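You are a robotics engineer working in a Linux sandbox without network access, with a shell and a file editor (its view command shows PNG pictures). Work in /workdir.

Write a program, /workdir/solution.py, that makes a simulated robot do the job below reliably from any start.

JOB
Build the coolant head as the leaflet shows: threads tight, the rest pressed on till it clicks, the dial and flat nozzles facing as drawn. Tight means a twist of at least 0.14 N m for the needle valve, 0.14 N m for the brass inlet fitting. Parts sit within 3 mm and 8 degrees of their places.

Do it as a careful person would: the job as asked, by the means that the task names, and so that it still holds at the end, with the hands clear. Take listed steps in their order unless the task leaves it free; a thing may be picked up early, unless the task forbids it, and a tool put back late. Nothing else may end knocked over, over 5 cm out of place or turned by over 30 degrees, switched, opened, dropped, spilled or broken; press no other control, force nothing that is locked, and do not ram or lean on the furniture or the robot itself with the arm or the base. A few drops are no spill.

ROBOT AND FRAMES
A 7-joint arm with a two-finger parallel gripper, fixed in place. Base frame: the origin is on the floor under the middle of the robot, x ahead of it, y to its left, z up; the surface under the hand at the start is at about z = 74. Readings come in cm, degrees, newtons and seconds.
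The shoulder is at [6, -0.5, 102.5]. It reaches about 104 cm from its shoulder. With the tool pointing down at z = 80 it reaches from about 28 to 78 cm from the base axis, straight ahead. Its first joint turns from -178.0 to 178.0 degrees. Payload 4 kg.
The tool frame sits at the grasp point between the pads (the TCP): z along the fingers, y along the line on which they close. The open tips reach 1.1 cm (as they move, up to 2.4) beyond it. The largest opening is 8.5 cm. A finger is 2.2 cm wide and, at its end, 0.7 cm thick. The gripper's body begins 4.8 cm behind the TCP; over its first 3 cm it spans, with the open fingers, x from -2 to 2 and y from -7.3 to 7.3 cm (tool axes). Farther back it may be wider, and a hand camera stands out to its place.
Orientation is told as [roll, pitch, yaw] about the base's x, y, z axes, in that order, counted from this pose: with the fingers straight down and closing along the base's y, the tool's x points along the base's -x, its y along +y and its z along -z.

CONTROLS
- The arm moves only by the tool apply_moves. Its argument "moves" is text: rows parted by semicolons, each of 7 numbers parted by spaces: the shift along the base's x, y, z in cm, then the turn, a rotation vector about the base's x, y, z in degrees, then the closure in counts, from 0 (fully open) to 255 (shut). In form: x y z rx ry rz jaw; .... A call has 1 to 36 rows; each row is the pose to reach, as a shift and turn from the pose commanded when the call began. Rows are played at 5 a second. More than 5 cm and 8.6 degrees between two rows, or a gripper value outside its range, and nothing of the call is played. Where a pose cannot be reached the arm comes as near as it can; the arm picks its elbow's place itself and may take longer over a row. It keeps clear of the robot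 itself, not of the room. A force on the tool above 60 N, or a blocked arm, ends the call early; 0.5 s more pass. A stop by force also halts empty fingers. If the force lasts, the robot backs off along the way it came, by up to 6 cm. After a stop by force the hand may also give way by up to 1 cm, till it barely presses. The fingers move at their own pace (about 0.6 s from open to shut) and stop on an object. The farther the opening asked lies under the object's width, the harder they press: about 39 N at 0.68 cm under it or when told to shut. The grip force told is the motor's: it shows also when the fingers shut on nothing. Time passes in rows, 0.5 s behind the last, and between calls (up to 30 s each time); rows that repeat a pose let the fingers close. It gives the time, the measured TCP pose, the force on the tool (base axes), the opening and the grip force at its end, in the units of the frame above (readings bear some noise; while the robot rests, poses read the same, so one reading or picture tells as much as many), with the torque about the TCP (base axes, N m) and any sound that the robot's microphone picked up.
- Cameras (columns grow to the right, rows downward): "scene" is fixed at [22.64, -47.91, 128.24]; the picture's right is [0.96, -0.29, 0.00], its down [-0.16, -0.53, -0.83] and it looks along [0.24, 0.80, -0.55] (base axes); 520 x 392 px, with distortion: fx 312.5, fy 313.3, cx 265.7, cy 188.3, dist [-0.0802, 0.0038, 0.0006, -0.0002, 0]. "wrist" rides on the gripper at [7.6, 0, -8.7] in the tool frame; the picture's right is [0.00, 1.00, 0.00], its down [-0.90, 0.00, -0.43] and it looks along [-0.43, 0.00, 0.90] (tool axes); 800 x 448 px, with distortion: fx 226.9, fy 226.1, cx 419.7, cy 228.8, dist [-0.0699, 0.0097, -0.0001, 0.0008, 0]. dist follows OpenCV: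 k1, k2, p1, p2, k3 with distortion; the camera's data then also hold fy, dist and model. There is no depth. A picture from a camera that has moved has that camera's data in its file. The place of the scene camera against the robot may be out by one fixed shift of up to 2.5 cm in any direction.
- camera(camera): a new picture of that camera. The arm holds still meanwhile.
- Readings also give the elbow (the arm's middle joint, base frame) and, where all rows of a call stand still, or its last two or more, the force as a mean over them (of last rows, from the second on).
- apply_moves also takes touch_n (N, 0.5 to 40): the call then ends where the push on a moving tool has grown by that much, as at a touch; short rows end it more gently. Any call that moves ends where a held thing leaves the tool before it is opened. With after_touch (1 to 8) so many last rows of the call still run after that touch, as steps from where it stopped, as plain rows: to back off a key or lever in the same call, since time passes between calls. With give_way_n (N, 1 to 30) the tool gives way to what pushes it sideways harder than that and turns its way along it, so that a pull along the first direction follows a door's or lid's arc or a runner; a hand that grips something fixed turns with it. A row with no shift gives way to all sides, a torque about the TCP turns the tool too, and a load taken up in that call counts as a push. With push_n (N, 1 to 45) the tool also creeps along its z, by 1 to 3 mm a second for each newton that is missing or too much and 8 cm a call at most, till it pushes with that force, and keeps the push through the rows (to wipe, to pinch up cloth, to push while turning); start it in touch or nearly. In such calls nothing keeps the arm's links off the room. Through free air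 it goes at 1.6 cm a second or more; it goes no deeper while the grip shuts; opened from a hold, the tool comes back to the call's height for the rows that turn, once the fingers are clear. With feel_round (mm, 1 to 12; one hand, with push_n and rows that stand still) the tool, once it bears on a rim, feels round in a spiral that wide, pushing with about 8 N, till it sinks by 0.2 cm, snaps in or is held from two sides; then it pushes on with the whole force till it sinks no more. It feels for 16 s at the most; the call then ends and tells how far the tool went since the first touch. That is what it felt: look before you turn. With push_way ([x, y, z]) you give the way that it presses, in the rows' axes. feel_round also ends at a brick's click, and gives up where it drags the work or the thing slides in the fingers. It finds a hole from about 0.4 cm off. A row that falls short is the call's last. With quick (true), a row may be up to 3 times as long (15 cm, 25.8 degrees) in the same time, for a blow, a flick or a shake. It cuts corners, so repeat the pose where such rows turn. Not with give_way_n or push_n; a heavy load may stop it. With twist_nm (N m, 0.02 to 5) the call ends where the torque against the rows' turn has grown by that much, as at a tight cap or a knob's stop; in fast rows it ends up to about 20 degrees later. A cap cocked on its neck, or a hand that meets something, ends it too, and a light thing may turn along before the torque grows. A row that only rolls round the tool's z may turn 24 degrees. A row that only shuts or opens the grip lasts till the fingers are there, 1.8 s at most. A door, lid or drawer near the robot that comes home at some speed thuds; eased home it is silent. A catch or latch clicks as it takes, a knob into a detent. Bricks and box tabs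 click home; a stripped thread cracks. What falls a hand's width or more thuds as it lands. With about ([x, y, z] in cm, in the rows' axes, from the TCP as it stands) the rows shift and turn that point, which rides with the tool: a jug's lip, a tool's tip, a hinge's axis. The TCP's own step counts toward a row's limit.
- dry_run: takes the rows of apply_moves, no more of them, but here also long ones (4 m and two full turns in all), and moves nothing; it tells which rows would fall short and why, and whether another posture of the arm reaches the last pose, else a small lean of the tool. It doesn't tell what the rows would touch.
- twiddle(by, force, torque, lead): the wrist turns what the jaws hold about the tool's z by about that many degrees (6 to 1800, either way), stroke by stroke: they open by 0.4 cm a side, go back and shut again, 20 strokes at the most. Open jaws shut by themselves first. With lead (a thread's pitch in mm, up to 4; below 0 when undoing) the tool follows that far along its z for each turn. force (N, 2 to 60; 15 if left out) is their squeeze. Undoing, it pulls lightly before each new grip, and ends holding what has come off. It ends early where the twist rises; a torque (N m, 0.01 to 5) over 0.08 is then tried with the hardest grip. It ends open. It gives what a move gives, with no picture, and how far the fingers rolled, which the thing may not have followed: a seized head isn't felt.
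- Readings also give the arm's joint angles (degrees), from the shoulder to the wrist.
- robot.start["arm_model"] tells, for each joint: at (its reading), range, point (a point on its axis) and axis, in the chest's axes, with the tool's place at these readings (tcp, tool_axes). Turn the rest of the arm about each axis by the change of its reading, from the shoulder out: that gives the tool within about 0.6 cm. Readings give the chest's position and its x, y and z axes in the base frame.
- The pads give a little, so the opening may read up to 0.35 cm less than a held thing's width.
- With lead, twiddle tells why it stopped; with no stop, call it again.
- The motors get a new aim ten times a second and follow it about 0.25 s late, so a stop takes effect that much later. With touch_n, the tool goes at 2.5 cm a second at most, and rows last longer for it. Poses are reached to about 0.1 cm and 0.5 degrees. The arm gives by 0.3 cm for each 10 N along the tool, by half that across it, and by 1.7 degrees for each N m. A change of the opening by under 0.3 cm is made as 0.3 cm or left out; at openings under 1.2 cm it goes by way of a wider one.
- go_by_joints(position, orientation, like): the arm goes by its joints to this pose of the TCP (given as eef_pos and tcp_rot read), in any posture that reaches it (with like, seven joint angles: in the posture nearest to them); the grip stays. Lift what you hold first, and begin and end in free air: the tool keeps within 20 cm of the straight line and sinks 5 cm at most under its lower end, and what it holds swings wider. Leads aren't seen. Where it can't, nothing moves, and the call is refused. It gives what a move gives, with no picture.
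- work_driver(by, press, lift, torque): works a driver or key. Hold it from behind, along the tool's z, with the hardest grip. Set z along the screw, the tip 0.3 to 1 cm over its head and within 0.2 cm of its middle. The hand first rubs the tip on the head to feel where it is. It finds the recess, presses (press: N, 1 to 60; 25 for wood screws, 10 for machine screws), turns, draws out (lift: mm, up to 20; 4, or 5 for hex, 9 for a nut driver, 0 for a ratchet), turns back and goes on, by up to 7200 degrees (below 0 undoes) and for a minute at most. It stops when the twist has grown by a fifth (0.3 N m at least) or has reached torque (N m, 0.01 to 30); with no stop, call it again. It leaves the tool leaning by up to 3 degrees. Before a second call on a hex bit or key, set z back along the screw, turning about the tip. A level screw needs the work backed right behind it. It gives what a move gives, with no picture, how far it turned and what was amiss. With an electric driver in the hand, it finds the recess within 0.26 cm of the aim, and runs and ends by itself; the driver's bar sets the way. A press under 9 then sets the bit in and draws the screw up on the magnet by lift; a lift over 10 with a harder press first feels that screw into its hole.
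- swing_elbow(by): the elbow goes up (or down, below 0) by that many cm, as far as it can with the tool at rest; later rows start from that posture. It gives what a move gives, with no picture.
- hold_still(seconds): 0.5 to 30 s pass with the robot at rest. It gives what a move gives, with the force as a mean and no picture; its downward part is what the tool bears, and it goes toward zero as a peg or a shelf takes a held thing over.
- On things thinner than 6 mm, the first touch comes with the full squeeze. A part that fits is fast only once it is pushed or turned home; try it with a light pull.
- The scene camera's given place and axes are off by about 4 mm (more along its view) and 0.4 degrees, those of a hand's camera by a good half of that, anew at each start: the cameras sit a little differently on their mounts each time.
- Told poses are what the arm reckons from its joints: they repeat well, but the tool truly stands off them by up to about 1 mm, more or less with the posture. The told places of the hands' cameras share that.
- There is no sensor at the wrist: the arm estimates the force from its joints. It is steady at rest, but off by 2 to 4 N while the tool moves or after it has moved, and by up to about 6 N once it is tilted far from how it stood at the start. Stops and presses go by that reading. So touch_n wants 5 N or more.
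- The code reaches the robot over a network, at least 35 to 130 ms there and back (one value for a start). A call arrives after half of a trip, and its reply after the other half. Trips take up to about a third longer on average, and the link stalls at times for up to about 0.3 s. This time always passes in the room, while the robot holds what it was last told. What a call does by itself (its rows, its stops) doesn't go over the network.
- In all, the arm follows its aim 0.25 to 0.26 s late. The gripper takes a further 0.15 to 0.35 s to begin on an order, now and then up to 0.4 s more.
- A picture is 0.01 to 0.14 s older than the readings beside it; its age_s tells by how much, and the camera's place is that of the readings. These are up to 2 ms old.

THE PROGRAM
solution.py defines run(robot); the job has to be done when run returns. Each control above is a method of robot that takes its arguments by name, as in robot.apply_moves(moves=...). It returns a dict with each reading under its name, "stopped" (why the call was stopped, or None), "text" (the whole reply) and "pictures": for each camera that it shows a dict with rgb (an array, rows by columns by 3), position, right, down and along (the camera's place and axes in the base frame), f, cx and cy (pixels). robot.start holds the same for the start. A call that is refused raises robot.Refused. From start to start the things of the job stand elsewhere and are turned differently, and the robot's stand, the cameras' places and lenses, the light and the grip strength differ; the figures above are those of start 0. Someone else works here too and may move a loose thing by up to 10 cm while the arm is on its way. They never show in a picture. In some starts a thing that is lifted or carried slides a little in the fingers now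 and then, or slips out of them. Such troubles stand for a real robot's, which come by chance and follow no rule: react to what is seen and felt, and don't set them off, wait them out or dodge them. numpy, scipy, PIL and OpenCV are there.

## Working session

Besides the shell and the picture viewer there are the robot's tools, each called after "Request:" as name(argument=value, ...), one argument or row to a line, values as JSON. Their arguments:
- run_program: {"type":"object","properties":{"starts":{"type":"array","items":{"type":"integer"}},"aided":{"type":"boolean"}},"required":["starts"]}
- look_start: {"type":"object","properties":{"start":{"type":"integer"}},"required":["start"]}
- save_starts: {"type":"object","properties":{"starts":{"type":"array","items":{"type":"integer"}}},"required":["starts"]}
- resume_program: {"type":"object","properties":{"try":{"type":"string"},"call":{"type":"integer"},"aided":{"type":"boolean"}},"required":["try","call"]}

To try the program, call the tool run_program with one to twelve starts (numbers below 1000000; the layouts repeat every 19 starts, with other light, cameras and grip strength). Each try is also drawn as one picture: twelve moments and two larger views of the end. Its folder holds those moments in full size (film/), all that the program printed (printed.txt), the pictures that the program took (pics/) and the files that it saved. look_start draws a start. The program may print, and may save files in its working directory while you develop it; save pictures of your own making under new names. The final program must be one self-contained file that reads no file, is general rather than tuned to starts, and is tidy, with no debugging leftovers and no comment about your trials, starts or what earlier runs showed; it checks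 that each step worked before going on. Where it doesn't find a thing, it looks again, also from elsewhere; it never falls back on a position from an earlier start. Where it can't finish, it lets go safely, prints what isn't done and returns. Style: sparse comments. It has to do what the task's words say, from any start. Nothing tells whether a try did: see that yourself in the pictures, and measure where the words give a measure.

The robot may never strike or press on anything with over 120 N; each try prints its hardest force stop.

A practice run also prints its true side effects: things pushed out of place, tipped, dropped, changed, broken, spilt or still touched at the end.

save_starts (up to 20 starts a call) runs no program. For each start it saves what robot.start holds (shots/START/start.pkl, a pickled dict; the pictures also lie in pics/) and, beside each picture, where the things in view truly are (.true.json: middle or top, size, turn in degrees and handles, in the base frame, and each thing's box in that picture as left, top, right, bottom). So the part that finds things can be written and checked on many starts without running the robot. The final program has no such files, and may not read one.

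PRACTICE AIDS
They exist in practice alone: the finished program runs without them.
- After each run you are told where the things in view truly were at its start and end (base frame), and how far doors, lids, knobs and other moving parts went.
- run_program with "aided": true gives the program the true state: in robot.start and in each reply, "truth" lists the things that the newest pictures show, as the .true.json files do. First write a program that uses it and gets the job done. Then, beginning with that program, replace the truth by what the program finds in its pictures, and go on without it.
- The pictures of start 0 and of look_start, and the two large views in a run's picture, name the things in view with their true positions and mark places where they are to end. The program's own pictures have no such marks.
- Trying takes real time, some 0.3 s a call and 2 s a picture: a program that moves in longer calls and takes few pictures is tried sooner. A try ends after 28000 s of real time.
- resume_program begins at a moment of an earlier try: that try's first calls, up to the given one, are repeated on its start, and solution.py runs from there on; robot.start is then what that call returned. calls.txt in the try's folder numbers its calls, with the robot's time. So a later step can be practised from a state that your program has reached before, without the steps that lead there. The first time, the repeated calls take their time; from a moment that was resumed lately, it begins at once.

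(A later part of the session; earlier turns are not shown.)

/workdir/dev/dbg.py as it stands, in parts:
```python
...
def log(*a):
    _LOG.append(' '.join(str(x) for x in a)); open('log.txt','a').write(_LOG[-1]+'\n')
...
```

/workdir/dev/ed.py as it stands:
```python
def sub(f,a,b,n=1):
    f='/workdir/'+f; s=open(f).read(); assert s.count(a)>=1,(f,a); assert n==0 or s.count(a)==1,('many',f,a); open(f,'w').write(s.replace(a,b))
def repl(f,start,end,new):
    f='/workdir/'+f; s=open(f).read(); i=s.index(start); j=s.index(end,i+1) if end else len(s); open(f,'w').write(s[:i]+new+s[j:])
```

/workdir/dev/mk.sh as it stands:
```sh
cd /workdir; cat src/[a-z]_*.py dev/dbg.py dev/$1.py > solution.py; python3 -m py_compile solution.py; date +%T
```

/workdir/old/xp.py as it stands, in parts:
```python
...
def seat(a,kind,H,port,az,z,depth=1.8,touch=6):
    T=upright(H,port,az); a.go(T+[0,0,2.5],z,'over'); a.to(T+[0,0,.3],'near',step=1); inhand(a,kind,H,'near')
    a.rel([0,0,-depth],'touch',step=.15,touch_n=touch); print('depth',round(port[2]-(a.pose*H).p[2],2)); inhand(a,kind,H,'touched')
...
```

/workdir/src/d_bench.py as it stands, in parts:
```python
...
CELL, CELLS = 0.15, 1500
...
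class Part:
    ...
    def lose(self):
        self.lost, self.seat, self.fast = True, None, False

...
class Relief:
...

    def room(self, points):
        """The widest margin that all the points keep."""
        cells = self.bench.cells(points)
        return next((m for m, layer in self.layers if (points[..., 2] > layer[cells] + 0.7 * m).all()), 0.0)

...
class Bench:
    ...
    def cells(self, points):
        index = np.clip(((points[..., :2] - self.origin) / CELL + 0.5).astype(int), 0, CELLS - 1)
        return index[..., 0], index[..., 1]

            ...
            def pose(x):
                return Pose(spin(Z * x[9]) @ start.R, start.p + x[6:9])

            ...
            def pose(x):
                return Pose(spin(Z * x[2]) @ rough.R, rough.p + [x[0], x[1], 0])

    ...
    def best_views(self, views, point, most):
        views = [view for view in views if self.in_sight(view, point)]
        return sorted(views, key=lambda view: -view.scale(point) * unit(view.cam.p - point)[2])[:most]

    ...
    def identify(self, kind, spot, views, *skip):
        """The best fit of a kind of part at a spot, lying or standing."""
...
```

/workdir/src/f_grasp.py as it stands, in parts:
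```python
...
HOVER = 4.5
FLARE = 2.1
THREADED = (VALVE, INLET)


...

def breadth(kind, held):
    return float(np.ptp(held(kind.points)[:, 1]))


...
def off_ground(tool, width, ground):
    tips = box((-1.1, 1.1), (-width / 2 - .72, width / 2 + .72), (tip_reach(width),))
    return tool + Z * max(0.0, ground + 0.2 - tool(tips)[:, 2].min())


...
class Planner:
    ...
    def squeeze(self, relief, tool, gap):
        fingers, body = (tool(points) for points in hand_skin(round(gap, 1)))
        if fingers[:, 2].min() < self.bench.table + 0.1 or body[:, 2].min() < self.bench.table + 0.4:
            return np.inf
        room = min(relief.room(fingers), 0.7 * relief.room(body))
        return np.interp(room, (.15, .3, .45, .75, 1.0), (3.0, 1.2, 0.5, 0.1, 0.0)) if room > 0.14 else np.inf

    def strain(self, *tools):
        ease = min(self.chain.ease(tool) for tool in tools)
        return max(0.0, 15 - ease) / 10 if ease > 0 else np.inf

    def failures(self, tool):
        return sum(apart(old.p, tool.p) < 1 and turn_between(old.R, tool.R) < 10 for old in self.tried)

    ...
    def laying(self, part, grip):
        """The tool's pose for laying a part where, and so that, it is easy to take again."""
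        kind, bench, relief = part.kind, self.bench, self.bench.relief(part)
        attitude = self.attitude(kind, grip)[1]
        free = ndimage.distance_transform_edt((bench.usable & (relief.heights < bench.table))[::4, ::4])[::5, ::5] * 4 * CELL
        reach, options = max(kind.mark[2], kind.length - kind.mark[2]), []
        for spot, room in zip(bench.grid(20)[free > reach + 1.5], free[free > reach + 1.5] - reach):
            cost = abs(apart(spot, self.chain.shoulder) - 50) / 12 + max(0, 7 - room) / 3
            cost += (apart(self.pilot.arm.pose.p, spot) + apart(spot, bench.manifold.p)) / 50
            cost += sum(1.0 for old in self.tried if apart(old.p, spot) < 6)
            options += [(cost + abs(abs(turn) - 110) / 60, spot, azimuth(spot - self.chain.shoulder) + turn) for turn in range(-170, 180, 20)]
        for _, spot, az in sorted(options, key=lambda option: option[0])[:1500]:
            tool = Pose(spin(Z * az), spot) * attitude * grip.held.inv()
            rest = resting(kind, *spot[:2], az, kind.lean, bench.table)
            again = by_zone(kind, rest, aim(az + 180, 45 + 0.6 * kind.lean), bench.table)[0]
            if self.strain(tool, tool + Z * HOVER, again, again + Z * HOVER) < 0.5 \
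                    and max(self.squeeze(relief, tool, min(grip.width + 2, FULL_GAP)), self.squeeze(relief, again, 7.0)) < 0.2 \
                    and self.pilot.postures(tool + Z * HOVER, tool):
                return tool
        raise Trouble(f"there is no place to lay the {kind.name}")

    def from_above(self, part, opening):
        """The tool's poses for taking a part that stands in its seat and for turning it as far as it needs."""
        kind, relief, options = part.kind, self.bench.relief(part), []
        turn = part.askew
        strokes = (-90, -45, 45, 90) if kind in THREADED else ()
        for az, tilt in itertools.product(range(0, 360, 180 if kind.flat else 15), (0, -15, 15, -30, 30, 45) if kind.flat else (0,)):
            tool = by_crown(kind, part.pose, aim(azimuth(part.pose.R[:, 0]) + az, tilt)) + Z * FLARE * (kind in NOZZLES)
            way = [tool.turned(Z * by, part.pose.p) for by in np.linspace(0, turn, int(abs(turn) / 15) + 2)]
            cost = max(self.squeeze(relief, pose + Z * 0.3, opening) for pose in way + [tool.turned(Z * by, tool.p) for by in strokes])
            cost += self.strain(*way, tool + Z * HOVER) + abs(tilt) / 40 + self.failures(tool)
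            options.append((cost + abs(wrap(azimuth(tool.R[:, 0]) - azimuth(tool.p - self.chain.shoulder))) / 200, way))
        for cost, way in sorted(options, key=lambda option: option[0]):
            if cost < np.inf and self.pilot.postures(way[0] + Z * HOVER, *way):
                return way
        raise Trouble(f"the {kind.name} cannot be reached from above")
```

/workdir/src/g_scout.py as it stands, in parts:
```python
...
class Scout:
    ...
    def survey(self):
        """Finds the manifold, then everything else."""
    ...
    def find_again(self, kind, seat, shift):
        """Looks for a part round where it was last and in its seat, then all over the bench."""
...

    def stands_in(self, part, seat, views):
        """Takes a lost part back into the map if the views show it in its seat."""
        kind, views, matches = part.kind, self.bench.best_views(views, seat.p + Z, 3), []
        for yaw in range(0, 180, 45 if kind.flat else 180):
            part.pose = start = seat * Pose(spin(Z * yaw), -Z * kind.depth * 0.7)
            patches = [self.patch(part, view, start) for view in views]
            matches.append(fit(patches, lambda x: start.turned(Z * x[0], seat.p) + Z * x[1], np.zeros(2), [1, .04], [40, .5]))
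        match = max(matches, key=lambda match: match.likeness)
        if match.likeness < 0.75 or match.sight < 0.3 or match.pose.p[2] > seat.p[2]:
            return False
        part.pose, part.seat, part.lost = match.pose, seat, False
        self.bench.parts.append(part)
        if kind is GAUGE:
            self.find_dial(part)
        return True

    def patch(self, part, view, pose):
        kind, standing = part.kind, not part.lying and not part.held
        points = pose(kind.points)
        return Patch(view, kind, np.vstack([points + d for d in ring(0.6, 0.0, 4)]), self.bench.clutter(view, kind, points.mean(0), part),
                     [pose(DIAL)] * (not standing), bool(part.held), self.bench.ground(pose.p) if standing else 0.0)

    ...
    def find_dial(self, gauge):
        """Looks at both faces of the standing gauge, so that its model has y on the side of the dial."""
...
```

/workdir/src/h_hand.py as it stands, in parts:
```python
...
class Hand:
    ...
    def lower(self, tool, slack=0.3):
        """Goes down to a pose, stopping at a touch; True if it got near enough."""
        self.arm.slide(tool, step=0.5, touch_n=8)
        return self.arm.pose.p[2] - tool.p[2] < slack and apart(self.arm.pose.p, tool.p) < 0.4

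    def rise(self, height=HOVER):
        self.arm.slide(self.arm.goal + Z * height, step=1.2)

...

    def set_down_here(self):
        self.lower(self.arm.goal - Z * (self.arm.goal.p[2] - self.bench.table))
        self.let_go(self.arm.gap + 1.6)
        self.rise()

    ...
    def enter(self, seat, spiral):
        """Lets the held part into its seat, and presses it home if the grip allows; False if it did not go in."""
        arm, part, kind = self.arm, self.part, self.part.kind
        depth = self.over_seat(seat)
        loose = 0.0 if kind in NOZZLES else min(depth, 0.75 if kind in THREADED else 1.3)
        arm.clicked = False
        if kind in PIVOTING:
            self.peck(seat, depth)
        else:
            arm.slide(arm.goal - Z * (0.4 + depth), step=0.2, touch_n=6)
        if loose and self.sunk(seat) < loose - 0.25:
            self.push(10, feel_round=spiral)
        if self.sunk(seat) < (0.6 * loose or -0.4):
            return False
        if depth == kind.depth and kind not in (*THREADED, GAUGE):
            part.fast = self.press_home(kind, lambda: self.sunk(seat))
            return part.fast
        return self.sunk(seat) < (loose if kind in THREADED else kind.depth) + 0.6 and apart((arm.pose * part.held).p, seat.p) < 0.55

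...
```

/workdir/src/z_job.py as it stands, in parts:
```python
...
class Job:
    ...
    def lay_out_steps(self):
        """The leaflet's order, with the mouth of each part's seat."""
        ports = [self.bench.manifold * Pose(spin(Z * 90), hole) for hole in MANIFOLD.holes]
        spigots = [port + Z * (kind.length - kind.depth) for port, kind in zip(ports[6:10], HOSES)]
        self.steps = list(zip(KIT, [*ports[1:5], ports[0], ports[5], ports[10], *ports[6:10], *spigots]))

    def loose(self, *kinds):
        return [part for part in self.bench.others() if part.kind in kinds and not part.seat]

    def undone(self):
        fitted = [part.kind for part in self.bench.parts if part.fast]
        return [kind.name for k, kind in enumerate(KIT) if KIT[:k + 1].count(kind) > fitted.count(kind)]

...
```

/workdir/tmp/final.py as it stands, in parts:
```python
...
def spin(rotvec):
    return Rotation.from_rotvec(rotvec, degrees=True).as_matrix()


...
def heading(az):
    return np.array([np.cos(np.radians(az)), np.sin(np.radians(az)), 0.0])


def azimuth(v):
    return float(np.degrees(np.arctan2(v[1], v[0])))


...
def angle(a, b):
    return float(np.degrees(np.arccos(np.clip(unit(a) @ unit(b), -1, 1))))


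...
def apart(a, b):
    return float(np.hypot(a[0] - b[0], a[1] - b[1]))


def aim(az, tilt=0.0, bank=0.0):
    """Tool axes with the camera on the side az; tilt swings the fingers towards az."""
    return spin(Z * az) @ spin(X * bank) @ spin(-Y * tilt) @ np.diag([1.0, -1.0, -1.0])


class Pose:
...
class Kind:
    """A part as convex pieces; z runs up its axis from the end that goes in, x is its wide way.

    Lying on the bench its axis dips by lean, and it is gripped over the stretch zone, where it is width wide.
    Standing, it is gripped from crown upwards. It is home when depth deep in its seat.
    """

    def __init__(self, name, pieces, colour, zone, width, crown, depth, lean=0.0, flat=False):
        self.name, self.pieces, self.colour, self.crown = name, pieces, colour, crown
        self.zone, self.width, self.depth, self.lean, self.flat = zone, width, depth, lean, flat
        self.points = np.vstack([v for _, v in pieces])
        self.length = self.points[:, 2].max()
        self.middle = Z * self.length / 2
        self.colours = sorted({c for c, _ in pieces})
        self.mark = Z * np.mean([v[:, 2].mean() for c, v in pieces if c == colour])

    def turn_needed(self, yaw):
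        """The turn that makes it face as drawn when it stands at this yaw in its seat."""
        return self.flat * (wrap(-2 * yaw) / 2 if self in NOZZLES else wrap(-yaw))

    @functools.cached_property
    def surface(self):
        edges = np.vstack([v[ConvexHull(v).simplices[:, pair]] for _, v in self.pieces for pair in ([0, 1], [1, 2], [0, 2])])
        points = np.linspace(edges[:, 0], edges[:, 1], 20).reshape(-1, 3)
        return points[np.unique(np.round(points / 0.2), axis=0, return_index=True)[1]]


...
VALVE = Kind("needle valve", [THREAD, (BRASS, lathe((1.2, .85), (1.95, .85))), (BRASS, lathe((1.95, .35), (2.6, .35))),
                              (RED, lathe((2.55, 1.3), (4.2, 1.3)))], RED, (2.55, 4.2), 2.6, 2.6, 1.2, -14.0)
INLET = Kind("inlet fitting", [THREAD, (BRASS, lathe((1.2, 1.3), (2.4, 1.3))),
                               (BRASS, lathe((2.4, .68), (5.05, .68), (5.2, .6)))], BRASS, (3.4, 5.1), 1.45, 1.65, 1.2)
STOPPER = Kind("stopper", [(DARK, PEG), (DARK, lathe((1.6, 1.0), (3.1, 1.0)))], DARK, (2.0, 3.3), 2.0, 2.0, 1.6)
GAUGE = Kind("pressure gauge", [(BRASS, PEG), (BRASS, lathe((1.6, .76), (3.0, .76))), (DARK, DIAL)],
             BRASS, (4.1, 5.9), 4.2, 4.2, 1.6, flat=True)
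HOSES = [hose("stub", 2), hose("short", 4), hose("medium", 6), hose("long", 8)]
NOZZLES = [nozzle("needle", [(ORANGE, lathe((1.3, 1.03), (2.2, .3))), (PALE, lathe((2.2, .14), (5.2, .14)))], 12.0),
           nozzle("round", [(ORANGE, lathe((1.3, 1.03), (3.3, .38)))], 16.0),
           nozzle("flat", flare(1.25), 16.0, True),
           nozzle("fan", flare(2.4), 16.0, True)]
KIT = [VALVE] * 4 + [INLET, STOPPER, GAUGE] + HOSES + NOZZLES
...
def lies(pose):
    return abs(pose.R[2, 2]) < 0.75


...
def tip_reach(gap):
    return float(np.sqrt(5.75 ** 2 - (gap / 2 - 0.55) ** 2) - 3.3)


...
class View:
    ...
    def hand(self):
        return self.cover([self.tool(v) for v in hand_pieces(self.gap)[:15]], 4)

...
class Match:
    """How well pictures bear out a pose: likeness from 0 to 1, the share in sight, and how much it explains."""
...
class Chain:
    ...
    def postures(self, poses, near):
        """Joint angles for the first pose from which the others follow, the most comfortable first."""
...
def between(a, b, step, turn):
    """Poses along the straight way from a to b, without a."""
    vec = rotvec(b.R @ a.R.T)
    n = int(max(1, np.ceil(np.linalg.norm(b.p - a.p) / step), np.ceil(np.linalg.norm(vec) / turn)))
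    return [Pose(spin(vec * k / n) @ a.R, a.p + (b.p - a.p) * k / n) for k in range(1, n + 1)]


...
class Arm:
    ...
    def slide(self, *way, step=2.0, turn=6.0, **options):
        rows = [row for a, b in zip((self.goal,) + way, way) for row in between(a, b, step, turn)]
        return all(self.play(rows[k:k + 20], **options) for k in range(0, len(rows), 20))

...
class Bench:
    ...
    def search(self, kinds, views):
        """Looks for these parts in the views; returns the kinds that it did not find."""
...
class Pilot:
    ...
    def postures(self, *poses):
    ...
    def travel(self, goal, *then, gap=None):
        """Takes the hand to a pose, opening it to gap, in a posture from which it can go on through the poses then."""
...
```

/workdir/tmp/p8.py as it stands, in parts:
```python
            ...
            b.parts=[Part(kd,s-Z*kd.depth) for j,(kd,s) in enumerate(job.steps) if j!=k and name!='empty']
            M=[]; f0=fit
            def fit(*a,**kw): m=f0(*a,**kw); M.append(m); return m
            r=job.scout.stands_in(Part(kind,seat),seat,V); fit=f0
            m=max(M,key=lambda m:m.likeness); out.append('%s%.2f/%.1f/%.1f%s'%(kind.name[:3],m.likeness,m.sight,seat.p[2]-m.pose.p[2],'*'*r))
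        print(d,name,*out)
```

```bash
cd /workdir; python3 - <<'EOF'
import glob,re
rows=[]
for f in sorted(glob.glob('runs/0[123]*/log.txt')):
    L=open(f).read().split('\n> ')
    for k,b in enumerate(L):
        m=re.match(r'take (\w+) (\w+)? *G\((.*?)\)',b)
        if m and 'sq0' in m[3]:
            w=float(re.search(r'w([\d.]+)',m[3])[1])
            if w>2.9:
                gaps=re.findall(r'255\].*gap ([\d.]+)',b)
                nxt=L[k+1] if k+1<len(L) else ''
                rows.append((m[1],m[3],f.split('/')[1],gaps[:2],'FAIL '+re.search(r'!! take (.*)',b)[1][-14:] if '!! take' in b else 'later-slip' if 'left the tool' in nxt else 'ok'))
for r in sorted(rows):
    if r[0] in('flat','fan','round') or r[0]=='needle' and 'w2.6' not in r[1]: print(*r)
import collections
print(collections.Counter((r[0],r[-1]) for r in rows))
EOF
```

```text
fan r0.2 c0.0 t0 w4.0 o6.4 sq0 024_start45 ['4.0', '4.0'] ok
fan r0.2 c0.0 t0 w4.0 o6.4 sq0 026_start48 ['2.51', '0.0'] FAIL le slipped out
fan r0.2 c0.0 t0 w4.0 o6.4 sq0 026_start49 ['3.96', '3.96'] ok
fan r0.3 c0.0 t0 w4.0 o6.4 sq0 029_start53 ['4.0', '4.0'] ok
fan r0.3 c0.0 t0 w4.0 o6.4 sq0 029_start53 ['4.0', '4.0'] ok
fan r0.3 c0.0 t0 w4.0 o6.4 sq0 029_start53 ['4.0', '4.0'] ok
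fan r0.3 c0.0 t0 w4.0 o6.4 sq0 029_start53 ['4.0', '4.0'] ok
fan r0.3 c0.0 t0 w4.0 o6.4 sq0 029_start53 ['4.0', '4.0'] ok
fan r0.3 c0.0 t0 w4.0 o6.4 sq0 029_start53 ['4.0', '4.0'] ok
fan r0.3 c0.0 t0 w4.0 o6.4 sq0 029_start53 ['4.0', '4.0'] ok
fan r0.3 c0.0 t0 w4.0 o6.4 sq0 029_start53 ['4.0', '4.0'] ok
fan r0.3 c0.0 t0 w4.0 o6.4 sq0 029_start53 ['4.0', '4.0'] ok
fan r0.3 c0.0 t0 w4.0 o6.4 sq0 029_start53 ['4.0', '4.0'] ok
fan r0.3 c0.0 t0 w4.0 o6.4 sq0 029_start53 ['4.0', '4.0'] ok
fan r0.3 c0.0 t0 w4.0 o6.4 sq0 029_start53 ['4.0', '4.0'] ok
fan r0.3 c0.0 t0 w4.0 o6.4 sq0 029_start53 ['4.0', '4.0'] ok
fan r0.3 c0.0 t0 w4.0 o6.4 sq0 029_start53 ['4.0', '4.0'] ok
fan r0.3 c0.0 t0 w4.0 o6.4 sq0 029_start53 ['4.0', '4.0'] ok
fan r0.3 c0.0 t0 w4.0 o6.4 sq0 029_start53 ['4.0', '4.0'] ok
fan r0.3 c0.0 t0 w4.0 o6.4 sq0 029_start53 ['4.0', '4.0'] ok
fan r0.3 c0.0 t0 w4.0 o6.4 sq0 029_start53 ['4.0', '4.0'] ok
fan r0.3 c0.0 t0 w4.0 o6.4 sq0 029_start53 ['4.0', '4.0'] ok
fan r0.3 c0.0 t0 w4.0 o6.4 sq0 031_start60 ['3.91', '3.91'] ok
fan r0.3 c0.0 t0 w4.0 o6.4 sq0 031_start62 ['3.95', '3.95'] ok
fan r0.4 c0.0 t0 w4.0 o6.4 sq0 026_start48 ['3.91', '3.91'] ok
fan r0.4 c0.0 t0 w4.0 o6.4 sq0 029_start53 ['4.0', '4.0'] ok
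fan r0.7 c0.0 t0 w4.0 o6.4 sq0 029_start56 ['3.92', '3.92'] ok
flat r0.6 c0.0 t0 w4.0 o6.4 sq0 024_start44 ['3.92', '3.92'] ok
flat r1.6 c0.0 t0 w4.0 o7.6 sq0 026_start51 ['3.95', '3.95'] ok
flat r1.7 c0.0 t0 w4.0 o6.4 sq0 020_start39 ['3.96', '3.88'] ok
flat r2.0 c0.1 t20 w4.4 o6.8 sq0 031_start58 ['3.17', '0.0'] FAIL le slipped out
flat r4.8 c0.1 t20 w4.3 o6.7 sq0 031_start58 ['3.04', '0.0'] FAIL le slipped out
flat r6.8 c0.1 t20 w3.9 o6.3 sq0 031_start58 [] FAIL not be gripped
flat r6.8 c0.1 t20 w3.9 o6.3 sq0 031_start58 [] FAIL not be gripped
flat r6.8 c0.1 t20 w3.9 o6.3 sq0 031_start58 [] FAIL not be gripped
flat r6.8 c0.1 t20 w3.9 o6.3 sq0 031_start58 [] FAIL not be gripped
flat r6.8 c0.1 t20 w3.9 o6.3 sq0 031_start58 ['3.01', '0.0'] FAIL le slipped out
needle r0.9 c0.4 t40 w3.0 o5.4 sq0 024_start46 ['2.84', '2.84'] ok
needle r0.9 c0.4 t40 w3.0 o5.4 sq0 026_start51 ['2.85', '2.85'] ok
needle r1.0 c0.1 t20 w4.5 o6.9 sq0 029_start53 ['4.4', '4.37'] ok
needle r1.0 c0.1 t20 w4.5 o6.9 sq0 029_start53 ['4.45', '4.45'] ok
needle r1.0 c0.1 t20 w4.5 o6.9 sq0 030_start53 ['4.4', '4.4'] ok
needle r1.0 c0.1 t20 w4.5 o6.9 sq0 030_start53 ['4.4', '4.4'] ok
needle r1.0 c0.1 t20 w4.5 o6.9 sq0 031_start59 ['4.43', '4.43'] ok
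needle r1.1 c0.1 t20 w4.5 o6.9 sq0 026_start50 ['4.44', '4.44'] ok
needle r1.1 c0.1 t20 w4.5 o6.9 sq0 031_start58 ['4.48', '4.48'] ok
needle r1.2 c0.0 t0 w4.5 o6.9 sq0 020_start41 ['4.48', '4.48'] ok
needle r1.2 c0.0 t0 w4.5 o6.9 sq0 029_start54 ['4.44', '4.44'] ok
needle r1.2 c0.0 t0 w4.5 o6.9 sq0 030_start54 ['4.4', '4.4'] ok
needle r1.2 c0.1 t20 w4.4 o6.8 sq0 026_start52 ['4.44', '4.44'] ok
needle r1.2 c0.1 t20 w4.5 o6.9 sq0 020_start39 ['4.48', '4.48'] ok
needle r1.2 c0.1 t20 w4.5 o6.9 sq0 020_start40 ['4.48', '4.48'] ok
needle r1.2 c0.1 t20 w4.5 o6.9 sq0 026_start48 ['4.48', '4.48'] ok
needle r1.3 c0.0 t0 w4.5 o6.9 sq0 024_start45 ['4.45', '4.45'] ok
needle r1.3 c0.1 t20 w4.2 o6.6 sq0 029_start53 ['4.2', '4.2'] ok
needle r1.3 c0.1 t20 w4.2 o6.6 sq0 030_start53 ['4.2', '4.2'] ok
needle r1.3 c0.1 t20 w4.4 o6.8 sq0 029_start54 ['4.36', '4.36'] ok
needle r1.3 c0.1 t20 w4.4 o6.8 sq0 030_start54 ['4.4', '4.4'] ok
needle r1.5 c0.0 t0 w4.5 o6.9 sq0 020_start41 ['4.41', '4.41'] ok
needle r1.5 c0.4 t40 w4.5 o6.9 sq0 024_start44 ['4.48', '4.48'] ok
needle r1.5 c0.4 t40 w4.5 o6.9 sq0 031_start63 ['4.44', '4.44'] ok
needle r1.6 c0.0 t0 w4.4 o6.8 sq0 031_start59 ['4.37', '4.37'] ok
needle r1.6 c0.0 t0 w4.5 o6.9 sq0 024_start44 ['4.4', '4.4'] ok
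needle r1.6 c0.0 t0 w4.5 o6.9 sq0 026_start48 ['4.41', '4.41'] ok
needle r1.6 c0.0 t0 w4.5 o6.9 sq0 031_start60 ['4.5', '4.5'] ok
needle r1.6 c0.0 t0 w4.5 o6.9 sq0 031_start63 ['4.41', '4.41'] ok
needle r1.7 c0.0 t0 w4.5 o6.9 sq0 020_start40 ['4.4', '4.4'] ok
needle r1.7 c0.0 t0 w4.5 o6.9 sq0 026_start48 ['4.48', '4.48'] ok
needle r2.9 c0.1 t20 w4.3 o6.7 sq0 024_start45 ['4.36', '4.36'] ok
round r1.0 c0.1 t20 w3.6 o6.0 sq0 026_start49 ['3.52', '3.52'] ok
Counter({('needle', 'ok'): 32, ('fan', 'ok'): 26, ('stopper', 'ok'): 12, ('stub', 'ok'): 11, ('inlet', 'ok'): 8, ('pressure', 'ok'): 7, ('stopper', 'later-slip'): 4, ('flat', 'FAIL not be gripped'): 4, ('flat', 'ok'): 3, ('flat', 'FAIL le slipped out'): 3, ('stopper', 'FAIL t where it was'): 1, ('fan', 'FAIL le slipped out'): 1, ('round', 'ok'): 1, ('stub', 'later-slip'): 1, ('stub', 'FAIL y for the hand'): 1})
```

```bash
cd /workdir; cat > tmp/e.py <<'EOF'
exec(open('/workdir/dev/ed.py').read())
repl('src/g_scout.py','    def stands_in(self','    def patch(self','''    def stands_in(self, part, seat, views):
        """Takes a lost part back into the map if the views show it in its seat rather than lying by it."""
        kind, views, matches = part.kind, self.bench.best_views(views, seat.p + Z, 3), []
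        for yaw in range(0, 180, 15 if kind.flat else 180):
            part.pose = seat * Pose(spin(Z * yaw), -Z * (kind.depth if part.fast else loose_depth(kind)))
            matches.append(Match([self.patch(part, view, part.pose) for view in views], part.pose))
        match = max(matches, key=lambda match: match.likeness)
        rival = self.bench.identify(kind, seat.p + Z, views) if match.likeness > 0.6 else None
        if not rival or (lies(rival.pose) and rival.likeness > match.likeness + 0.1):
            return False
        part.pose, part.seat, part.lost = match.pose, seat, False
        self.bench.parts.append(part)
        if kind is GAUGE:
            self.find_dial(part)
        return True

''')
sub('src/d_bench.py','self.lost, self.seat, self.fast = True, None, False','self.lost, self.seat = True, None')
sub('src/z_job.py','for part in self.bench.parts if part.fast]','for part in self.bench.parts if part.fast and part.seat]')
sub('src/f_grasp.py','''def breadth(kind, held):''','''def loose_depth(kind):
    """How deep a part sinks into its seat before it is screwed or pressed."""
    return 0.0 if kind in NOZZLES else 0.75 if kind in THREADED else 1.3


def breadth(kind, held):''')
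sub('src/h_hand.py','loose = 0.0 if kind in NOZZLES else min(depth, 0.75 if kind in THREADED else 1.3)','loose = min(depth, loose_depth(kind))')
sub('src/f_grasp.py','Z * FLARE * (kind in NOZZLES)','Z * FLARE * (kind.flat and kind in NOZZLES)')
sub('src/f_grasp.py','''        free = ndimage.distance_transform_edt((bench.usable & (relief.heights < bench.table))[::4, ::4])[::5, ::5] * 4 * CELL
''','''        free = relief.free[::5, ::5]
''')
sub('src/d_bench.py','''    def room(self, points):''','''    @functools.cached_property
    def free(self):
        """For every fourth cell, how far the bench round it is bare."""
        return ndimage.distance_transform_edt((self.bench.usable & (self.heights < self.bench.table))[::4, ::4]) * 4 * CELL

    def room(self, points):''')
sub('src/f_grasp.py','''    def from_above(self''','''    def dragging(self, part):
        """The tool's poses for pressing the shut fingers on a lying part and drawing it into the open, or None."""
        relief, options = self.bench.relief(part), []
        points, mark = part.pose(part.kind.surface), part.pose(part.kind.mark)
        top = np.r_[mark[:2], points[np.linalg.norm((points - mark)[:, :2], axis=1) < 1.1, 2].max()]
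        shifts = [DRAG * heading(az) for az in range(0, 360, 15)]
        for shift in (shift for shift in shifts if all(relief.room(points + shift * share) for share in (.2, .4, .7, 1))):
            i, j = self.bench.cells(points + shift)
            gain = min(relief.free[i // 4, j // 4].min(), 4) + abs(shift @ part.pose.R[:, 2]) / 3
            for az, tilt in itertools.product(range(0, 360, 30), (0, 20, 35)):
                tool = off_ground(Pose(aim(az, tilt), top - aim(az, tilt)[:, 2] * tip_reach(0)), 0, top[2] - 0.2)
                options.append((tilt / 20 + abs(shift @ tool.R[:, 1]) / 10 + self.failures(tool) - gain, tool, tool + shift))
        for _, start, end in sorted(options, key=lambda option: option[0]):
            cost = self.strain(start + Z * HOVER, start, end)
            if cost < 1 and max(self.squeeze(relief, tool - Z * 0.4, 0.0) for tool in between(start, end, 2, 9) + [start]) < 2 \\
                    and self.pilot.postures(start + Z * HOVER, start, end):
                return start, end
        return None

    def from_above(self''')
sub('src/f_grasp.py','FLARE = 2.1\n','FLARE = 2.1\nDRAG = 5.0\n')
sub('src/h_hand.py','''    def set_down_here(self):''','''    def drag(self, part, start, end):
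        arm = self.arm
        self.planner.tried.append(start)
        self.pilot.travel(start + Z * HOVER, start, end, gap=0.0)
        self.lower(start + Z * 1.0)
        arm.slide(start - Z * 1.0, step=0.15, touch_n=6)
        arm.slide(arm.goal + (end.p - start.p), step=0.3, push_n=7, push_way=[0, 0, -1])
        self.rise()
        part.lose()

    def set_down_here(self):''')
EOF
python3 tmp/e.py; cat > dev/e14.py <<'EOF'
def build(self):
    self.scout.survey(); self.lay_out_steps()
    for kind in (NOZZLES[2],NOZZLES[3],NOZZLES[1],NOZZLES[0],STOPPER,HOSES[0],INLET,GAUGE,VALVE):
        part=self.loose(kind)[0]; m=part.pose(kind.mark); w=self.planner.dragging(part)
        if not w: print(kind.name,'no drag'); continue
        try:
            self.hand.drag(part,*w)
            self.scout.find_again(kind,self.steps[KIT.index(kind)][1],0)
            new=min(self.loose(kind),key=lambda p:apart(p.middle,m)); s=w[1].p-w[0].p
            print(kind.name,'tilt %.0f to axis %.0f'%(angle(w[0].R[:,2],-Z),angle(s,part.pose.R[:,2])),'shift',s.round(1)[:2],'moved',(new.pose(kind.mark)-m).round(1),'turn %.0f'%angle(new.pose.R[:,2],part.pose.R[:,2]))
        except Trouble as e: print(kind.name,e)
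Job.build=build
EOF
cat dev/j1.py dev/e14.py > dev/xp.py; sh dev/mk.sh xp; sed -i 's/^            M=\[\]; f0=fit$/            M=[]; f0=Match/; s/def fit(\*a,\*\*kw): m=f0/def Match(*a,**kw): m=f0/; s/; fit=f0/; Match=f0/; s/m=max(M,key=lambda m:m.likeness); out/m=max(M[:12 if kind.flat else 1],key=lambda m:m.likeness); out/' tmp/p8.py; python3 tmp/p8.py 031_start60 & python3 tmp/p8.py 031_start61; wait
```

```text
22:07:50
031_start60 late3 nee0.69/0.7/0.8* nee0.65/0.5/0.8* nee0.64/0.5/0.8* nee0.76/0.4/0.8* inl0.84/0.6/0.8* sto0.36/0.1/1.3 pre0.95/0.4/1.3* stu0.75/0.4/1.3* sho0.89/0.5/1.3* med0.56/0.6/1.3 lon0.74/0.3/1.3* nee0.70/0.9/0.0* rou0.86/0.9/0.0* fla0.90/1.0/0.0* fan0.88/0.9/0.0*
031_start60 late nee0.66/0.5/0.8* nee0.69/0.4/0.8* nee0.79/0.4/0.8* nee0.79/0.4/0.8* inl0.76/0.4/0.8* sto0.41/0.1/1.3 pre0.90/0.3/1.3* stu0.74/0.3/1.3* sho0.91/0.3/1.3* med0.95/0.3/1.3* lon0.65/0.4/1.3* nee0.74/0.8/0.0* rou0.83/0.9/0.0* fla0.91/0.8/0.0* fan0.84/0.9/0.0*
031_start60 empty nee0.00/0.5/0.8 nee0.00/0.4/0.8 nee0.00/0.4/0.8 nee0.00/0.4/0.8 inl0.00/0.3/0.8 sto0.00/0.0/1.3 pre0.02/0.6/1.3 stu0.00/1.0/1.3 sho0.00/1.0/1.3 med0.00/1.0/1.3 lon0.00/1.0/1.3 nee0.02/0.9/0.0 rou0.00/1.0/0.0 fla0.00/1.0/0.0 fan0.03/1.0/0.0
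031_start61 late3 nee0.65/0.7/0.8* nee0.36/0.6/0.8 nee0.67/0.5/0.8* nee0.86/0.4/0.8* inl0.73/0.6/0.8* sto0.60/0.1/1.3 pre0.85/0.3/1.3* stu0.79/0.4/1.3* sho0.92/0.4/1.3* med0.84/0.3/1.3* lon0.78/0.1/1.3* nee0.69/0.9/0.0* rou0.84/0.8/0.0* fla0.89/0.9/0.0* fan0.81/0.9/0.0*
031_start61 late nee0.82/0.4/0.8* nee0.82/0.4/0.8* nee0.88/0.4/0.8* nee0.86/0.4/0.8* inl0.61/0.4/0.8* sto0.42/0.0/1.3 pre0.87/0.5/1.3* stu0.76/0.3/1.3* sho0.92/0.3/1.3* med0.96/0.4/1.3* lon0.94/0.5/1.3* nee0.75/0.7/0.0* rou0.82/0.9/0.0* fla0.91/0.9/0.0* fan0.84/1.0/0.0*
031_start61 empty nee0.00/0.5/0.8 nee0.00/0.4/0.8 nee0.00/0.4/0.8 nee0.00/0.4/0.8 inl0.00/0.3/0.8 sto0.00/0.1/1.3 pre0.38/0.6/1.3 stu0.00/1.0/1.3 sho0.00/1.0/1.3 med0.00/1.0/1.3 lon0.04/1.0/1.3 nee0.02/0.9/0.0 rou0.00/1.0/0.0 fla0.00/1.0/0.0 fan0.02/1.0/0.0
```

Request:
run_program(
  starts=[58,53],
)

```text
start 58: the program ran to its end; ended at 544 s after 240 calls; force stops 0; side effects: none; picture: runs/032_start58/film.png
truly, at the start (base frame, cm): needle valve middle [46.8, 39.7, 75.1], turned -103.0 degrees; needle valve middle [64.5, 63.3, 75.1], turned 110.0 degrees; needle valve middle [45.9, 59.7, 75.1], turned 160.0 degrees; needle valve middle [69.0, 31.7, 75.1], turned -84.0 degrees; brass inlet fitting middle [58.1, 59.7, 75.2], turned 166.0 degrees; black stopper middle [39.7, 31.8, 75.0], turned -163.0 degrees; pressure gauge middle [63.1, 33.3, 75.1], turned -53.0 degrees; stub coolant hose middle [66.8, 11.1, 75.0], turned -20.0 degrees; short coolant hose middle [60.8, -1.0, 79.6], turned -97.0 degrees; medium coolant hose middle [58.9, -15.3, 81.1], turned -97.0 degrees; long coolant hose middle [60.1, -5.8, 82.5], turned -97.0 degrees; needle nozzle middle [69.8, 1.7, 74.7], turned -39.0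 degrees; round nozzle middle [44.3, -29.2, 74.9], turned -25.0 degrees; flat nozzle middle [58.2, 25.3, 74.8], turned 29.0 degrees; fan nozzle middle [58.4, -27.9, 74.8], turned 47.0 degrees; hose block middle [60.1, -5.8, 75.2], turned -97.0 degrees
truly, at the end (base frame, cm): needle valve middle [46.8, 39.7, 75.1], turned -103.0 degrees; needle valve middle [64.5, 63.3, 75.1], turned 110.0 degrees; needle valve middle [43.0, 63.8, 75.3], turned 30.0 degrees; needle valve middle [69.1, 31.7, 75.1], turned -74.0 degrees; brass inlet fitting middle [61.1, 68.8, 75.2], turned 153.0 degrees; black stopper middle [42.9, 31.0, 75.5], turned -38.0 degrees; pressure gauge middle [64.3, 37.7, 75.1], turned -49.0 degrees; stub coolant hose middle [66.1, 12.7, 75.0], turned 78.0 degrees; short coolant hose middle [60.8, -1.0, 79.6], turned -97.0 degrees; medium coolant hose middle [58.9, -15.3, 81.1], turned -97.0 degrees; long coolant hose middle [60.1, -5.8, 82.5], turned -97.0 degrees; needle nozzle middle [70.2, 2.1, 74.7], turned 29.0 degrees; round nozzle middle [50.2, -33.4, 74.9], turned -10.0 degrees; flat nozzle middle [61.8, 22.0, 74.8], turned 29.0 degrees; fan nozzle middle [56.2, -26.2, 75.9], turned 27.0 degrees; hose block middle [60.1, -5.8, 75.2], turned -97.0 degrees
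flat nozzle tilt 0 to axis 90 shift [ 3.5 -3.5] moved [ 3.5 -3.4  0. ] turn 106
fan nozzle tilt 0 to axis 90 shift [-4.3  2.5] moved [-1.6  1.2  0.2] turn 0
round nozzle tilt 0 to axis 90 shift [-4.3  2.5] moved [ 6.2 -4.3  0. ] turn 106
needle nozzle tilt 0 to axis 90 shift [ 4.3 -2.5] moved [0.6 0.5 0. ] turn 102
stopper tilt 0 to axis 90 shift [-4.3 -2.5] moved [ 3.4 -0.8  0.6] turn 180
stub hose tilt 0 to axis 90 shift [-3.5  3.5] moved [-0.5  1.8  0. ] turn 90
inlet fitting tilt 20 to axis 90 shift [-3.5  3.5] moved [2.9 9.  0. ] turn 90
pressure gauge tilt 0 to axis 90 shift [1.3 4.8] moved [1.  4.4 0. ] turn 90
needle valve tilt 0 to axis 90 shift [-3.5  3.5] moved [-3.   4.2 -0.2] turn 90
not done: needle valve, needle valve, needle valve, needle valve, inlet fitting, stopper, pressure gauge, stub hose, short hose, medium hose, long hose, needle nozzle, round nozzle, flat nozzle, fan nozzle

start 53: the program ran to its end; ended at 501 s after 226 calls; force stops 0; side effects: none; picture: runs/032_start53/film.png
truly, at the start (base frame, cm): needle valve middle [54.1, 57.9, 75.1], turned 64.0 degrees; needle valve middle [69.2, 32.8, 75.1], turned 85.0 degrees; needle valve middle [49.7, 34.0, 75.3], turned -96.0 degrees; needle valve middle [63.5, 46.5, 75.1], turned 124.0 degrees; brass inlet fitting middle [41.4, 35.7, 75.2], turned -138.0 degrees; black stopper middle [33.7, 36.7, 75.0], turned 60.0 degrees; pressure gauge middle [64.4, 28.1, 75.1], turned -4.0 degrees; stub coolant hose middle [57.3, -1.4, 75.0], turned -102.0 degrees; short coolant hose middle [62.0, -5.2, 79.6], turned -90.0 degrees; medium coolant hose middle [62.0, -19.6, 81.1], turned -90.0 degrees; long coolant hose middle [62.0, -10.0, 82.5], turned -90.0 degrees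; needle nozzle middle [60.3, 19.2, 74.7], turned -42.0 degrees; round nozzle middle [71.6, -19.8, 74.9], turned -46.0 degrees; flat nozzle middle [43.7, -22.2, 74.8], turned 142.0 degrees; fan nozzle middle [44.3, -11.0, 74.8], turned -32.0 degrees; valve block middle [55.0, 43.4, 75.2], turned -91.0 degrees
truly, at the end (base frame, cm): needle valve middle [54.1, 57.9, 75.1], turned 64.0 degrees; needle valve middle [69.2, 32.8, 75.1], turned 85.0 degrees; needle valve middle [44.7, 34.0, 75.3], turned -96.0 degrees; needle valve middle [63.5, 46.5, 75.1], turned 124.0 degrees; brass inlet fitting middle [39.1, 31.5, 75.2], turned -138.0 degrees; black stopper middle [33.9, 36.5, 75.0], turned -32.0 degrees; pressure gauge middle [66.6, 23.4, 75.1], turned -4.0 degrees; stub coolant hose middle [57.7, -1.7, 75.0], turned -12.0 degrees; short coolant hose middle [62.0, -5.2, 79.6], turned -90.0 degrees; medium coolant hose middle [62.0, -19.6, 81.1], turned -90.0 degrees; long coolant hose middle [62.0, -10.0, 82.5], turned -90.0 degrees; needle nozzle middle [60.5, 19.3, 74.7], turned 9.0 degrees; round nozzle middle [71.5, -20.0, 74.8], turned -88.0 degrees; flat nozzle middle [44.7, -21.7, 74.8], turned 150.0 degrees; fan nozzle middle [44.1, -11.2, 74.8], turned -32.0 degrees; hose block middle [62.0, -10.0, 75.2], turned -90.0 degrees
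flat nozzle tilt 0 to axis 90 shift [-2.5 -4.3] moved [1.1 0.5 0. ] turn 106
fan nozzle tilt 0 to axis 90 shift [-4.3 -2.5] moved [-0.2 -0.3  0. ] turn 106
round nozzle tilt 0 to axis 90 shift [ 2.5 -4.3] moved [-0.2 -0.2  0. ] turn 106
needle nozzle tilt 0 to axis 90 shift [ 4.3 -2.5] moved [0.2 0.1 0. ] turn 102
stopper tilt 0 to axis 90 shift [2.5 4.3] moved [ 0.1 -0.2  0. ] turn 90
stub hose tilt 20 to axis 90 shift [-1.3 -4.8] moved [ 0.5 -0.3  0. ] turn 90
inlet fitting tilt 0 to axis 90 shift [-2.5 -4.3] moved [-2.4 -4.2  0. ] turn 90
pressure gauge tilt 0 to axis 90 shift [ 2.5 -4.3] moved [ 2.2 -4.7  0. ] turn 90
needle valve tilt 0 to axis 90 shift [-5.  0.] moved [-5.1 -0.   0. ] turn 90
not done: needle valve, needle valve, needle valve, needle valve, inlet fitting, stopper, pressure gauge, stub hose, short hose, medium hose, long hose, needle nozzle, round nozzle, flat nozzle, fan nozzle
```

```bash
cd /workdir; cat > tmp/e.py <<'EOF'
exec(open('/workdir/dev/ed.py').read())
repl('src/f_grasp.py','    def dragging(self','    def from_above(self','''    def dragging(self, part):
        """The tool's poses and opening for drawing a lying part into the open under the fingertips, or None.

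        Fingers that stand a little apart, astride the part, keep it from turning away.
        """
        relief, axis, options = self.bench.relief(part), part.pose.R[:, 2], []
        points, mark = part.pose(part.kind.surface), part.pose(part.kind.mark)
        top = np.r_[mark[:2], points[np.linalg.norm((points - mark)[:, :2], axis=1) < 1.1, 2].max() - 0.2]
        shifts = [DRAG * heading(azimuth(axis) + az) for az in range(0, 360, 15)]
        for shift in (shift for shift in shifts if all(relief.room(points + shift * share) for share in (.25, .5, 1))):
            i, j = self.bench.cells(points + shift)
            gain = min(relief.free[i // 4, j // 4].min(), 3) + abs(shift @ axis) / 2
            for az, tilt, gap in itertools.product((0, 90, 180, 270), (0, 20, 35), (1.3, 0.0)):
                R = aim(azimuth(axis) + az, tilt)
                tool = off_ground(Pose(R, top - R[:, 2] * tip_reach(gap)), gap, top[2])
                if not (gap and az % 180):
                    options.append((tilt / 20 + self.failures(tool) - gain - 2 * gap, tool, tool + shift, gap))
        for _, start, end, gap in sorted(options, key=lambda option: option[0]):
            way = [start] + between(start, end, 1.5, 9)
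            if self.strain(start + Z * HOVER, *way) < 1 and all(self.squeeze(relief, tool - Z * 0.4, gap) < np.inf for tool in way) \\
                    and self.pilot.postures(start + Z * HOVER, start, end):
                return start, end, gap
        return None

''')
sub('src/f_grasp.py','DRAG = 5.0','DRAG = 3.5')
repl('src/h_hand.py','    def drag(self','    def set_down_here','''    def drag(self, part, start, end, gap):
        arm = self.arm
        self.planner.tried.append(start)
        self.pilot.travel(start + Z * HOVER, start, end, gap=gap)
        if self.lower(start + Z * 0.8) and not arm.slide(start - Z * 1.0, step=0.1, touch_n=5):
            arm.slide(arm.goal + (end.p - start.p), step=0.25, touch_n=20)
        self.rise()
        part.lose()

''')
sub('dev/e14.py',"m=part.pose(kind.mark);","m=part.pose(kind.mark); ax=part.pose.R[:,2];")
sub('dev/e14.py',"angle(s,part.pose.R[:,2])),","angle(s,ax)),'gap',w[2],")
sub('dev/e14.py',"new.pose.R[:,2],part.pose.R[:,2])","new.pose.R[:,2],ax)")
EOF
python3 tmp/e.py; cat dev/j1.py dev/e14.py > dev/xp.py; sh dev/mk.sh xp
```

```text
22:17:36
```

Request:
run_program(
  starts=[58,53],
)

```text
start 58: the program ran to its end; ended at 527 s after 229 calls; force stops 0; side effects: none; picture: runs/033_start58/film.png
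truly, at the start (base frame, cm): needle valve middle [46.8, 39.7, 75.1], turned -103.0 degrees; needle valve middle [64.5, 63.3, 75.1], turned 110.0 degrees; needle valve middle [45.9, 59.7, 75.1], turned 160.0 degrees; needle valve middle [69.0, 31.7, 75.1], turned -84.0 degrees; brass inlet fitting middle [58.1, 59.7, 75.2], turned 166.0 degrees; black stopper middle [39.7, 31.8, 75.0], turned -163.0 degrees; pressure gauge middle [63.1, 33.3, 75.1], turned -53.0 degrees; stub coolant hose middle [66.8, 11.1, 75.0], turned -20.0 degrees; short coolant hose middle [60.8, -1.0, 79.6], turned -97.0 degrees; medium coolant hose middle [58.9, -15.3, 81.1], turned -97.0 degrees; long coolant hose middle [60.1, -5.8, 82.5], turned -97.0 degrees; needle nozzle middle [69.8, 1.7, 74.7], turned -39.0 degrees; round nozzle middle [44.3, -29.2, 74.9], turned -25.0 degrees; flat nozzle middle [58.2, 25.3, 74.8], turned 29.0 degrees; fan nozzle middle [58.4, -27.9, 74.8], turned 47.0 degrees; hose block middle [60.1, -5.8, 75.2], turned -97.0 degrees
truly, at the end (base frame, cm): needle valve middle [46.8, 39.7, 75.1], turned -103.0 degrees; needle valve middle [64.5, 63.4, 75.1], turned 110.0 degrees; needle valve middle [45.9, 59.7, 75.1], turned 160.0 degrees; needle valve middle [69.1, 31.7, 75.1], turned -74.0 degrees; brass inlet fitting middle [57.3, 60.9, 75.2], turned 163.0 degrees; black stopper middle [40.9, 32.3, 75.0], turned -72.0 degrees; pressure gauge middle [63.8, 35.0, 75.1], turned -34.0 degrees; stub coolant hose middle [63.2, 11.5, 75.0], turned -107.0 degrees; short coolant hose middle [60.8, -1.0, 79.6], turned -97.0 degrees; medium coolant hose middle [58.9, -15.3, 81.1], turned -97.0 degrees; long coolant hose middle [60.1, -5.8, 82.5], turned -97.0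 degrees; needle nozzle middle [70.0, 1.6, 74.7], turned 12.0 degrees; round nozzle middle [44.5, -29.2, 74.8], turned 18.0 degrees; flat nozzle middle [58.5, 25.2, 74.8], turned 28.0 degrees; fan nozzle middle [58.5, -27.9, 74.8], turned 47.0 degrees; hose block middle [60.1, -5.8, 75.2], turned -97.0 degrees
flat nozzle tilt 0 to axis 22 gap 1.3 shift [ 2.4 -2.6] moved [ 0.3 -0.2  0. ] turn 1
fan nozzle tilt 0 to axis 16 gap 1.3 shift [ 2.6 -2.4] moved [ 0.1 -0.   0. ] turn 0
round nozzle tilt 0 to axis 16 gap 1.3 shift [ 3.2 -1.5] moved [0.2 0.1 0. ] turn 3
needle nozzle tilt 0 to axis 12 gap 1.3 shift [ 2.7 -2.2] moved [ 0.3 -0.1  0. ] turn 2
stopper tilt 0 to axis 0 gap 1.3 shift [3.3 1. ] moved [1.2 0.5 0. ] turn 0
stub hose tilt 0 to axis 180 gap 1.3 shift [-3.3  1.2] moved [-3.5  0.4  0. ] turn 1
inlet fitting tilt 20 to axis 30 gap 0.0 shift [-2.4  2.5] moved [-0.8  1.3  0. ] turn 6
pressure gauge tilt 0 to axis 150 gap 1.3 shift [1.4 3.2] moved [0.1 2.1 0. ] turn 20
needle valve tilt 35 to axis 166 gap 1.3 shift [1.  3.3] moved [-0.1  0.1  0. ] turn 1
not done: needle valve, needle valve, needle valve, needle valve, inlet fitting, stopper, pressure gauge, stub hose, short hose, medium hose, long hose, needle nozzle, round nozzle, flat nozzle, fan nozzle

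start 53: the program ran to its end; ended at 519 s after 229 calls; force stops 0; side effects: none; picture: runs/033_start53/film.png
truly, at the start (base frame, cm): needle valve middle [54.1, 57.9, 75.1], turned 64.0 degrees; needle valve middle [69.2, 32.8, 75.1], turned 85.0 degrees; needle valve middle [49.7, 34.0, 75.3], turned -96.0 degrees; needle valve middle [63.5, 46.5, 75.1], turned 124.0 degrees; brass inlet fitting middle [41.4, 35.7, 75.2], turned -138.0 degrees; black stopper middle [33.7, 36.7, 75.0], turned 60.0 degrees; pressure gauge middle [64.4, 28.1, 75.1], turned -4.0 degrees; stub coolant hose middle [57.3, -1.4, 75.0], turned -102.0 degrees; short coolant hose middle [62.0, -5.2, 79.6], turned -90.0 degrees; medium coolant hose middle [62.0, -19.6, 81.1], turned -90.0 degrees; long coolant hose middle [62.0, -10.0, 82.5], turned -90.0 degrees; needle nozzle middle [60.3, 19.2, 74.7], turned -42.0 degrees; round nozzle middle [71.6, -19.8, 74.9], turned -46.0 degrees; flat nozzle middle [43.7, -22.2, 74.8], turned 142.0 degrees; fan nozzle middle [44.3, -11.0, 74.8], turned -32.0 degrees; valve block middle [55.0, 43.4, 75.2], turned -91.0 degrees
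truly, at the end (base frame, cm): needle valve middle [54.2, 58.2, 75.3], turned 115.0 degrees; needle valve middle [69.2, 32.8, 75.1], turned 85.0 degrees; needle valve middle [49.7, 34.0, 75.3], turned -96.0 degrees; needle valve middle [63.5, 46.5, 75.1], turned 124.0 degrees; brass inlet fitting middle [39.4, 33.9, 75.2], turned -140.0 degrees; black stopper middle [32.3, 33.8, 75.0], turned -30.0 degrees; pressure gauge middle [65.2, 24.9, 75.1], turned -3.0 degrees; stub coolant hose middle [57.1, -1.4, 75.0], turned 176.0 degrees; short coolant hose middle [62.0, -5.2, 79.6], turned -90.0 degrees; medium coolant hose middle [62.0, -19.6, 81.1], turned -90.0 degrees; long coolant hose middle [62.0, -10.0, 82.5], turned -90.0 degrees; needle nozzle middle [60.3, 19.5, 75.0], turned 47.0 degrees; round nozzle middle [71.8, -19.7, 74.8], turned -4.0 degrees; flat nozzle middle [43.8, -22.2, 74.8], turned 142.0 degrees; fan nozzle middle [44.2, -11.1, 74.8], turned -32.0 degrees; hose block middle [62.0, -10.0, 75.2], turned -90.0 degrees
flat nozzle tilt 0 to axis 16 gap 1.3 shift [2.1 2.8] moved [0.1 0.1 0. ] turn 0
fan nozzle tilt 0 to axis 16 gap 1.3 shift [-1.9 -3. ] moved [-0.1 -0.2  0. ] turn 1
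round nozzle tilt 0 to axis 16 gap 1.3 shift [ 2.4 -2.5] moved [0.2 0.1 0. ] turn 3
needle nozzle tilt 0 to axis 12 gap 1.3 shift [ 2.6 -2.3] moved [0.  0.3 0. ] turn 0
stopper tilt 0 to axis 0 gap 1.3 shift [-1.8 -3. ] moved [ 33.3 -45.2   2.2] turn 115
stub hose tilt 20 to axis 0 gap 0.0 shift [-0.6 -3.4] moved [-0.2  0.   0. ] turn 2
inlet fitting tilt 0 to axis 0 gap 1.3 shift [-2.6 -2.4] moved [-2.  -1.8  0. ] turn 3
pressure gauge tilt 0 to axis 15 gap 1.3 shift [ 0.8 -3.4] moved [ 0.8 -3.1  0. ] turn 1
needle valve tilt 20 to axis 14 gap 1.3 shift [-3.2 -1.5] moved [ 0.1  0.3 -0.2] turn 14
not done: needle valve, needle valve, needle valve, needle valve, inlet fitting, stopper, pressure gauge, stub hose, short hose, medium hose, long hose, needle nozzle, round nozzle, flat nozzle, fan nozzle
```

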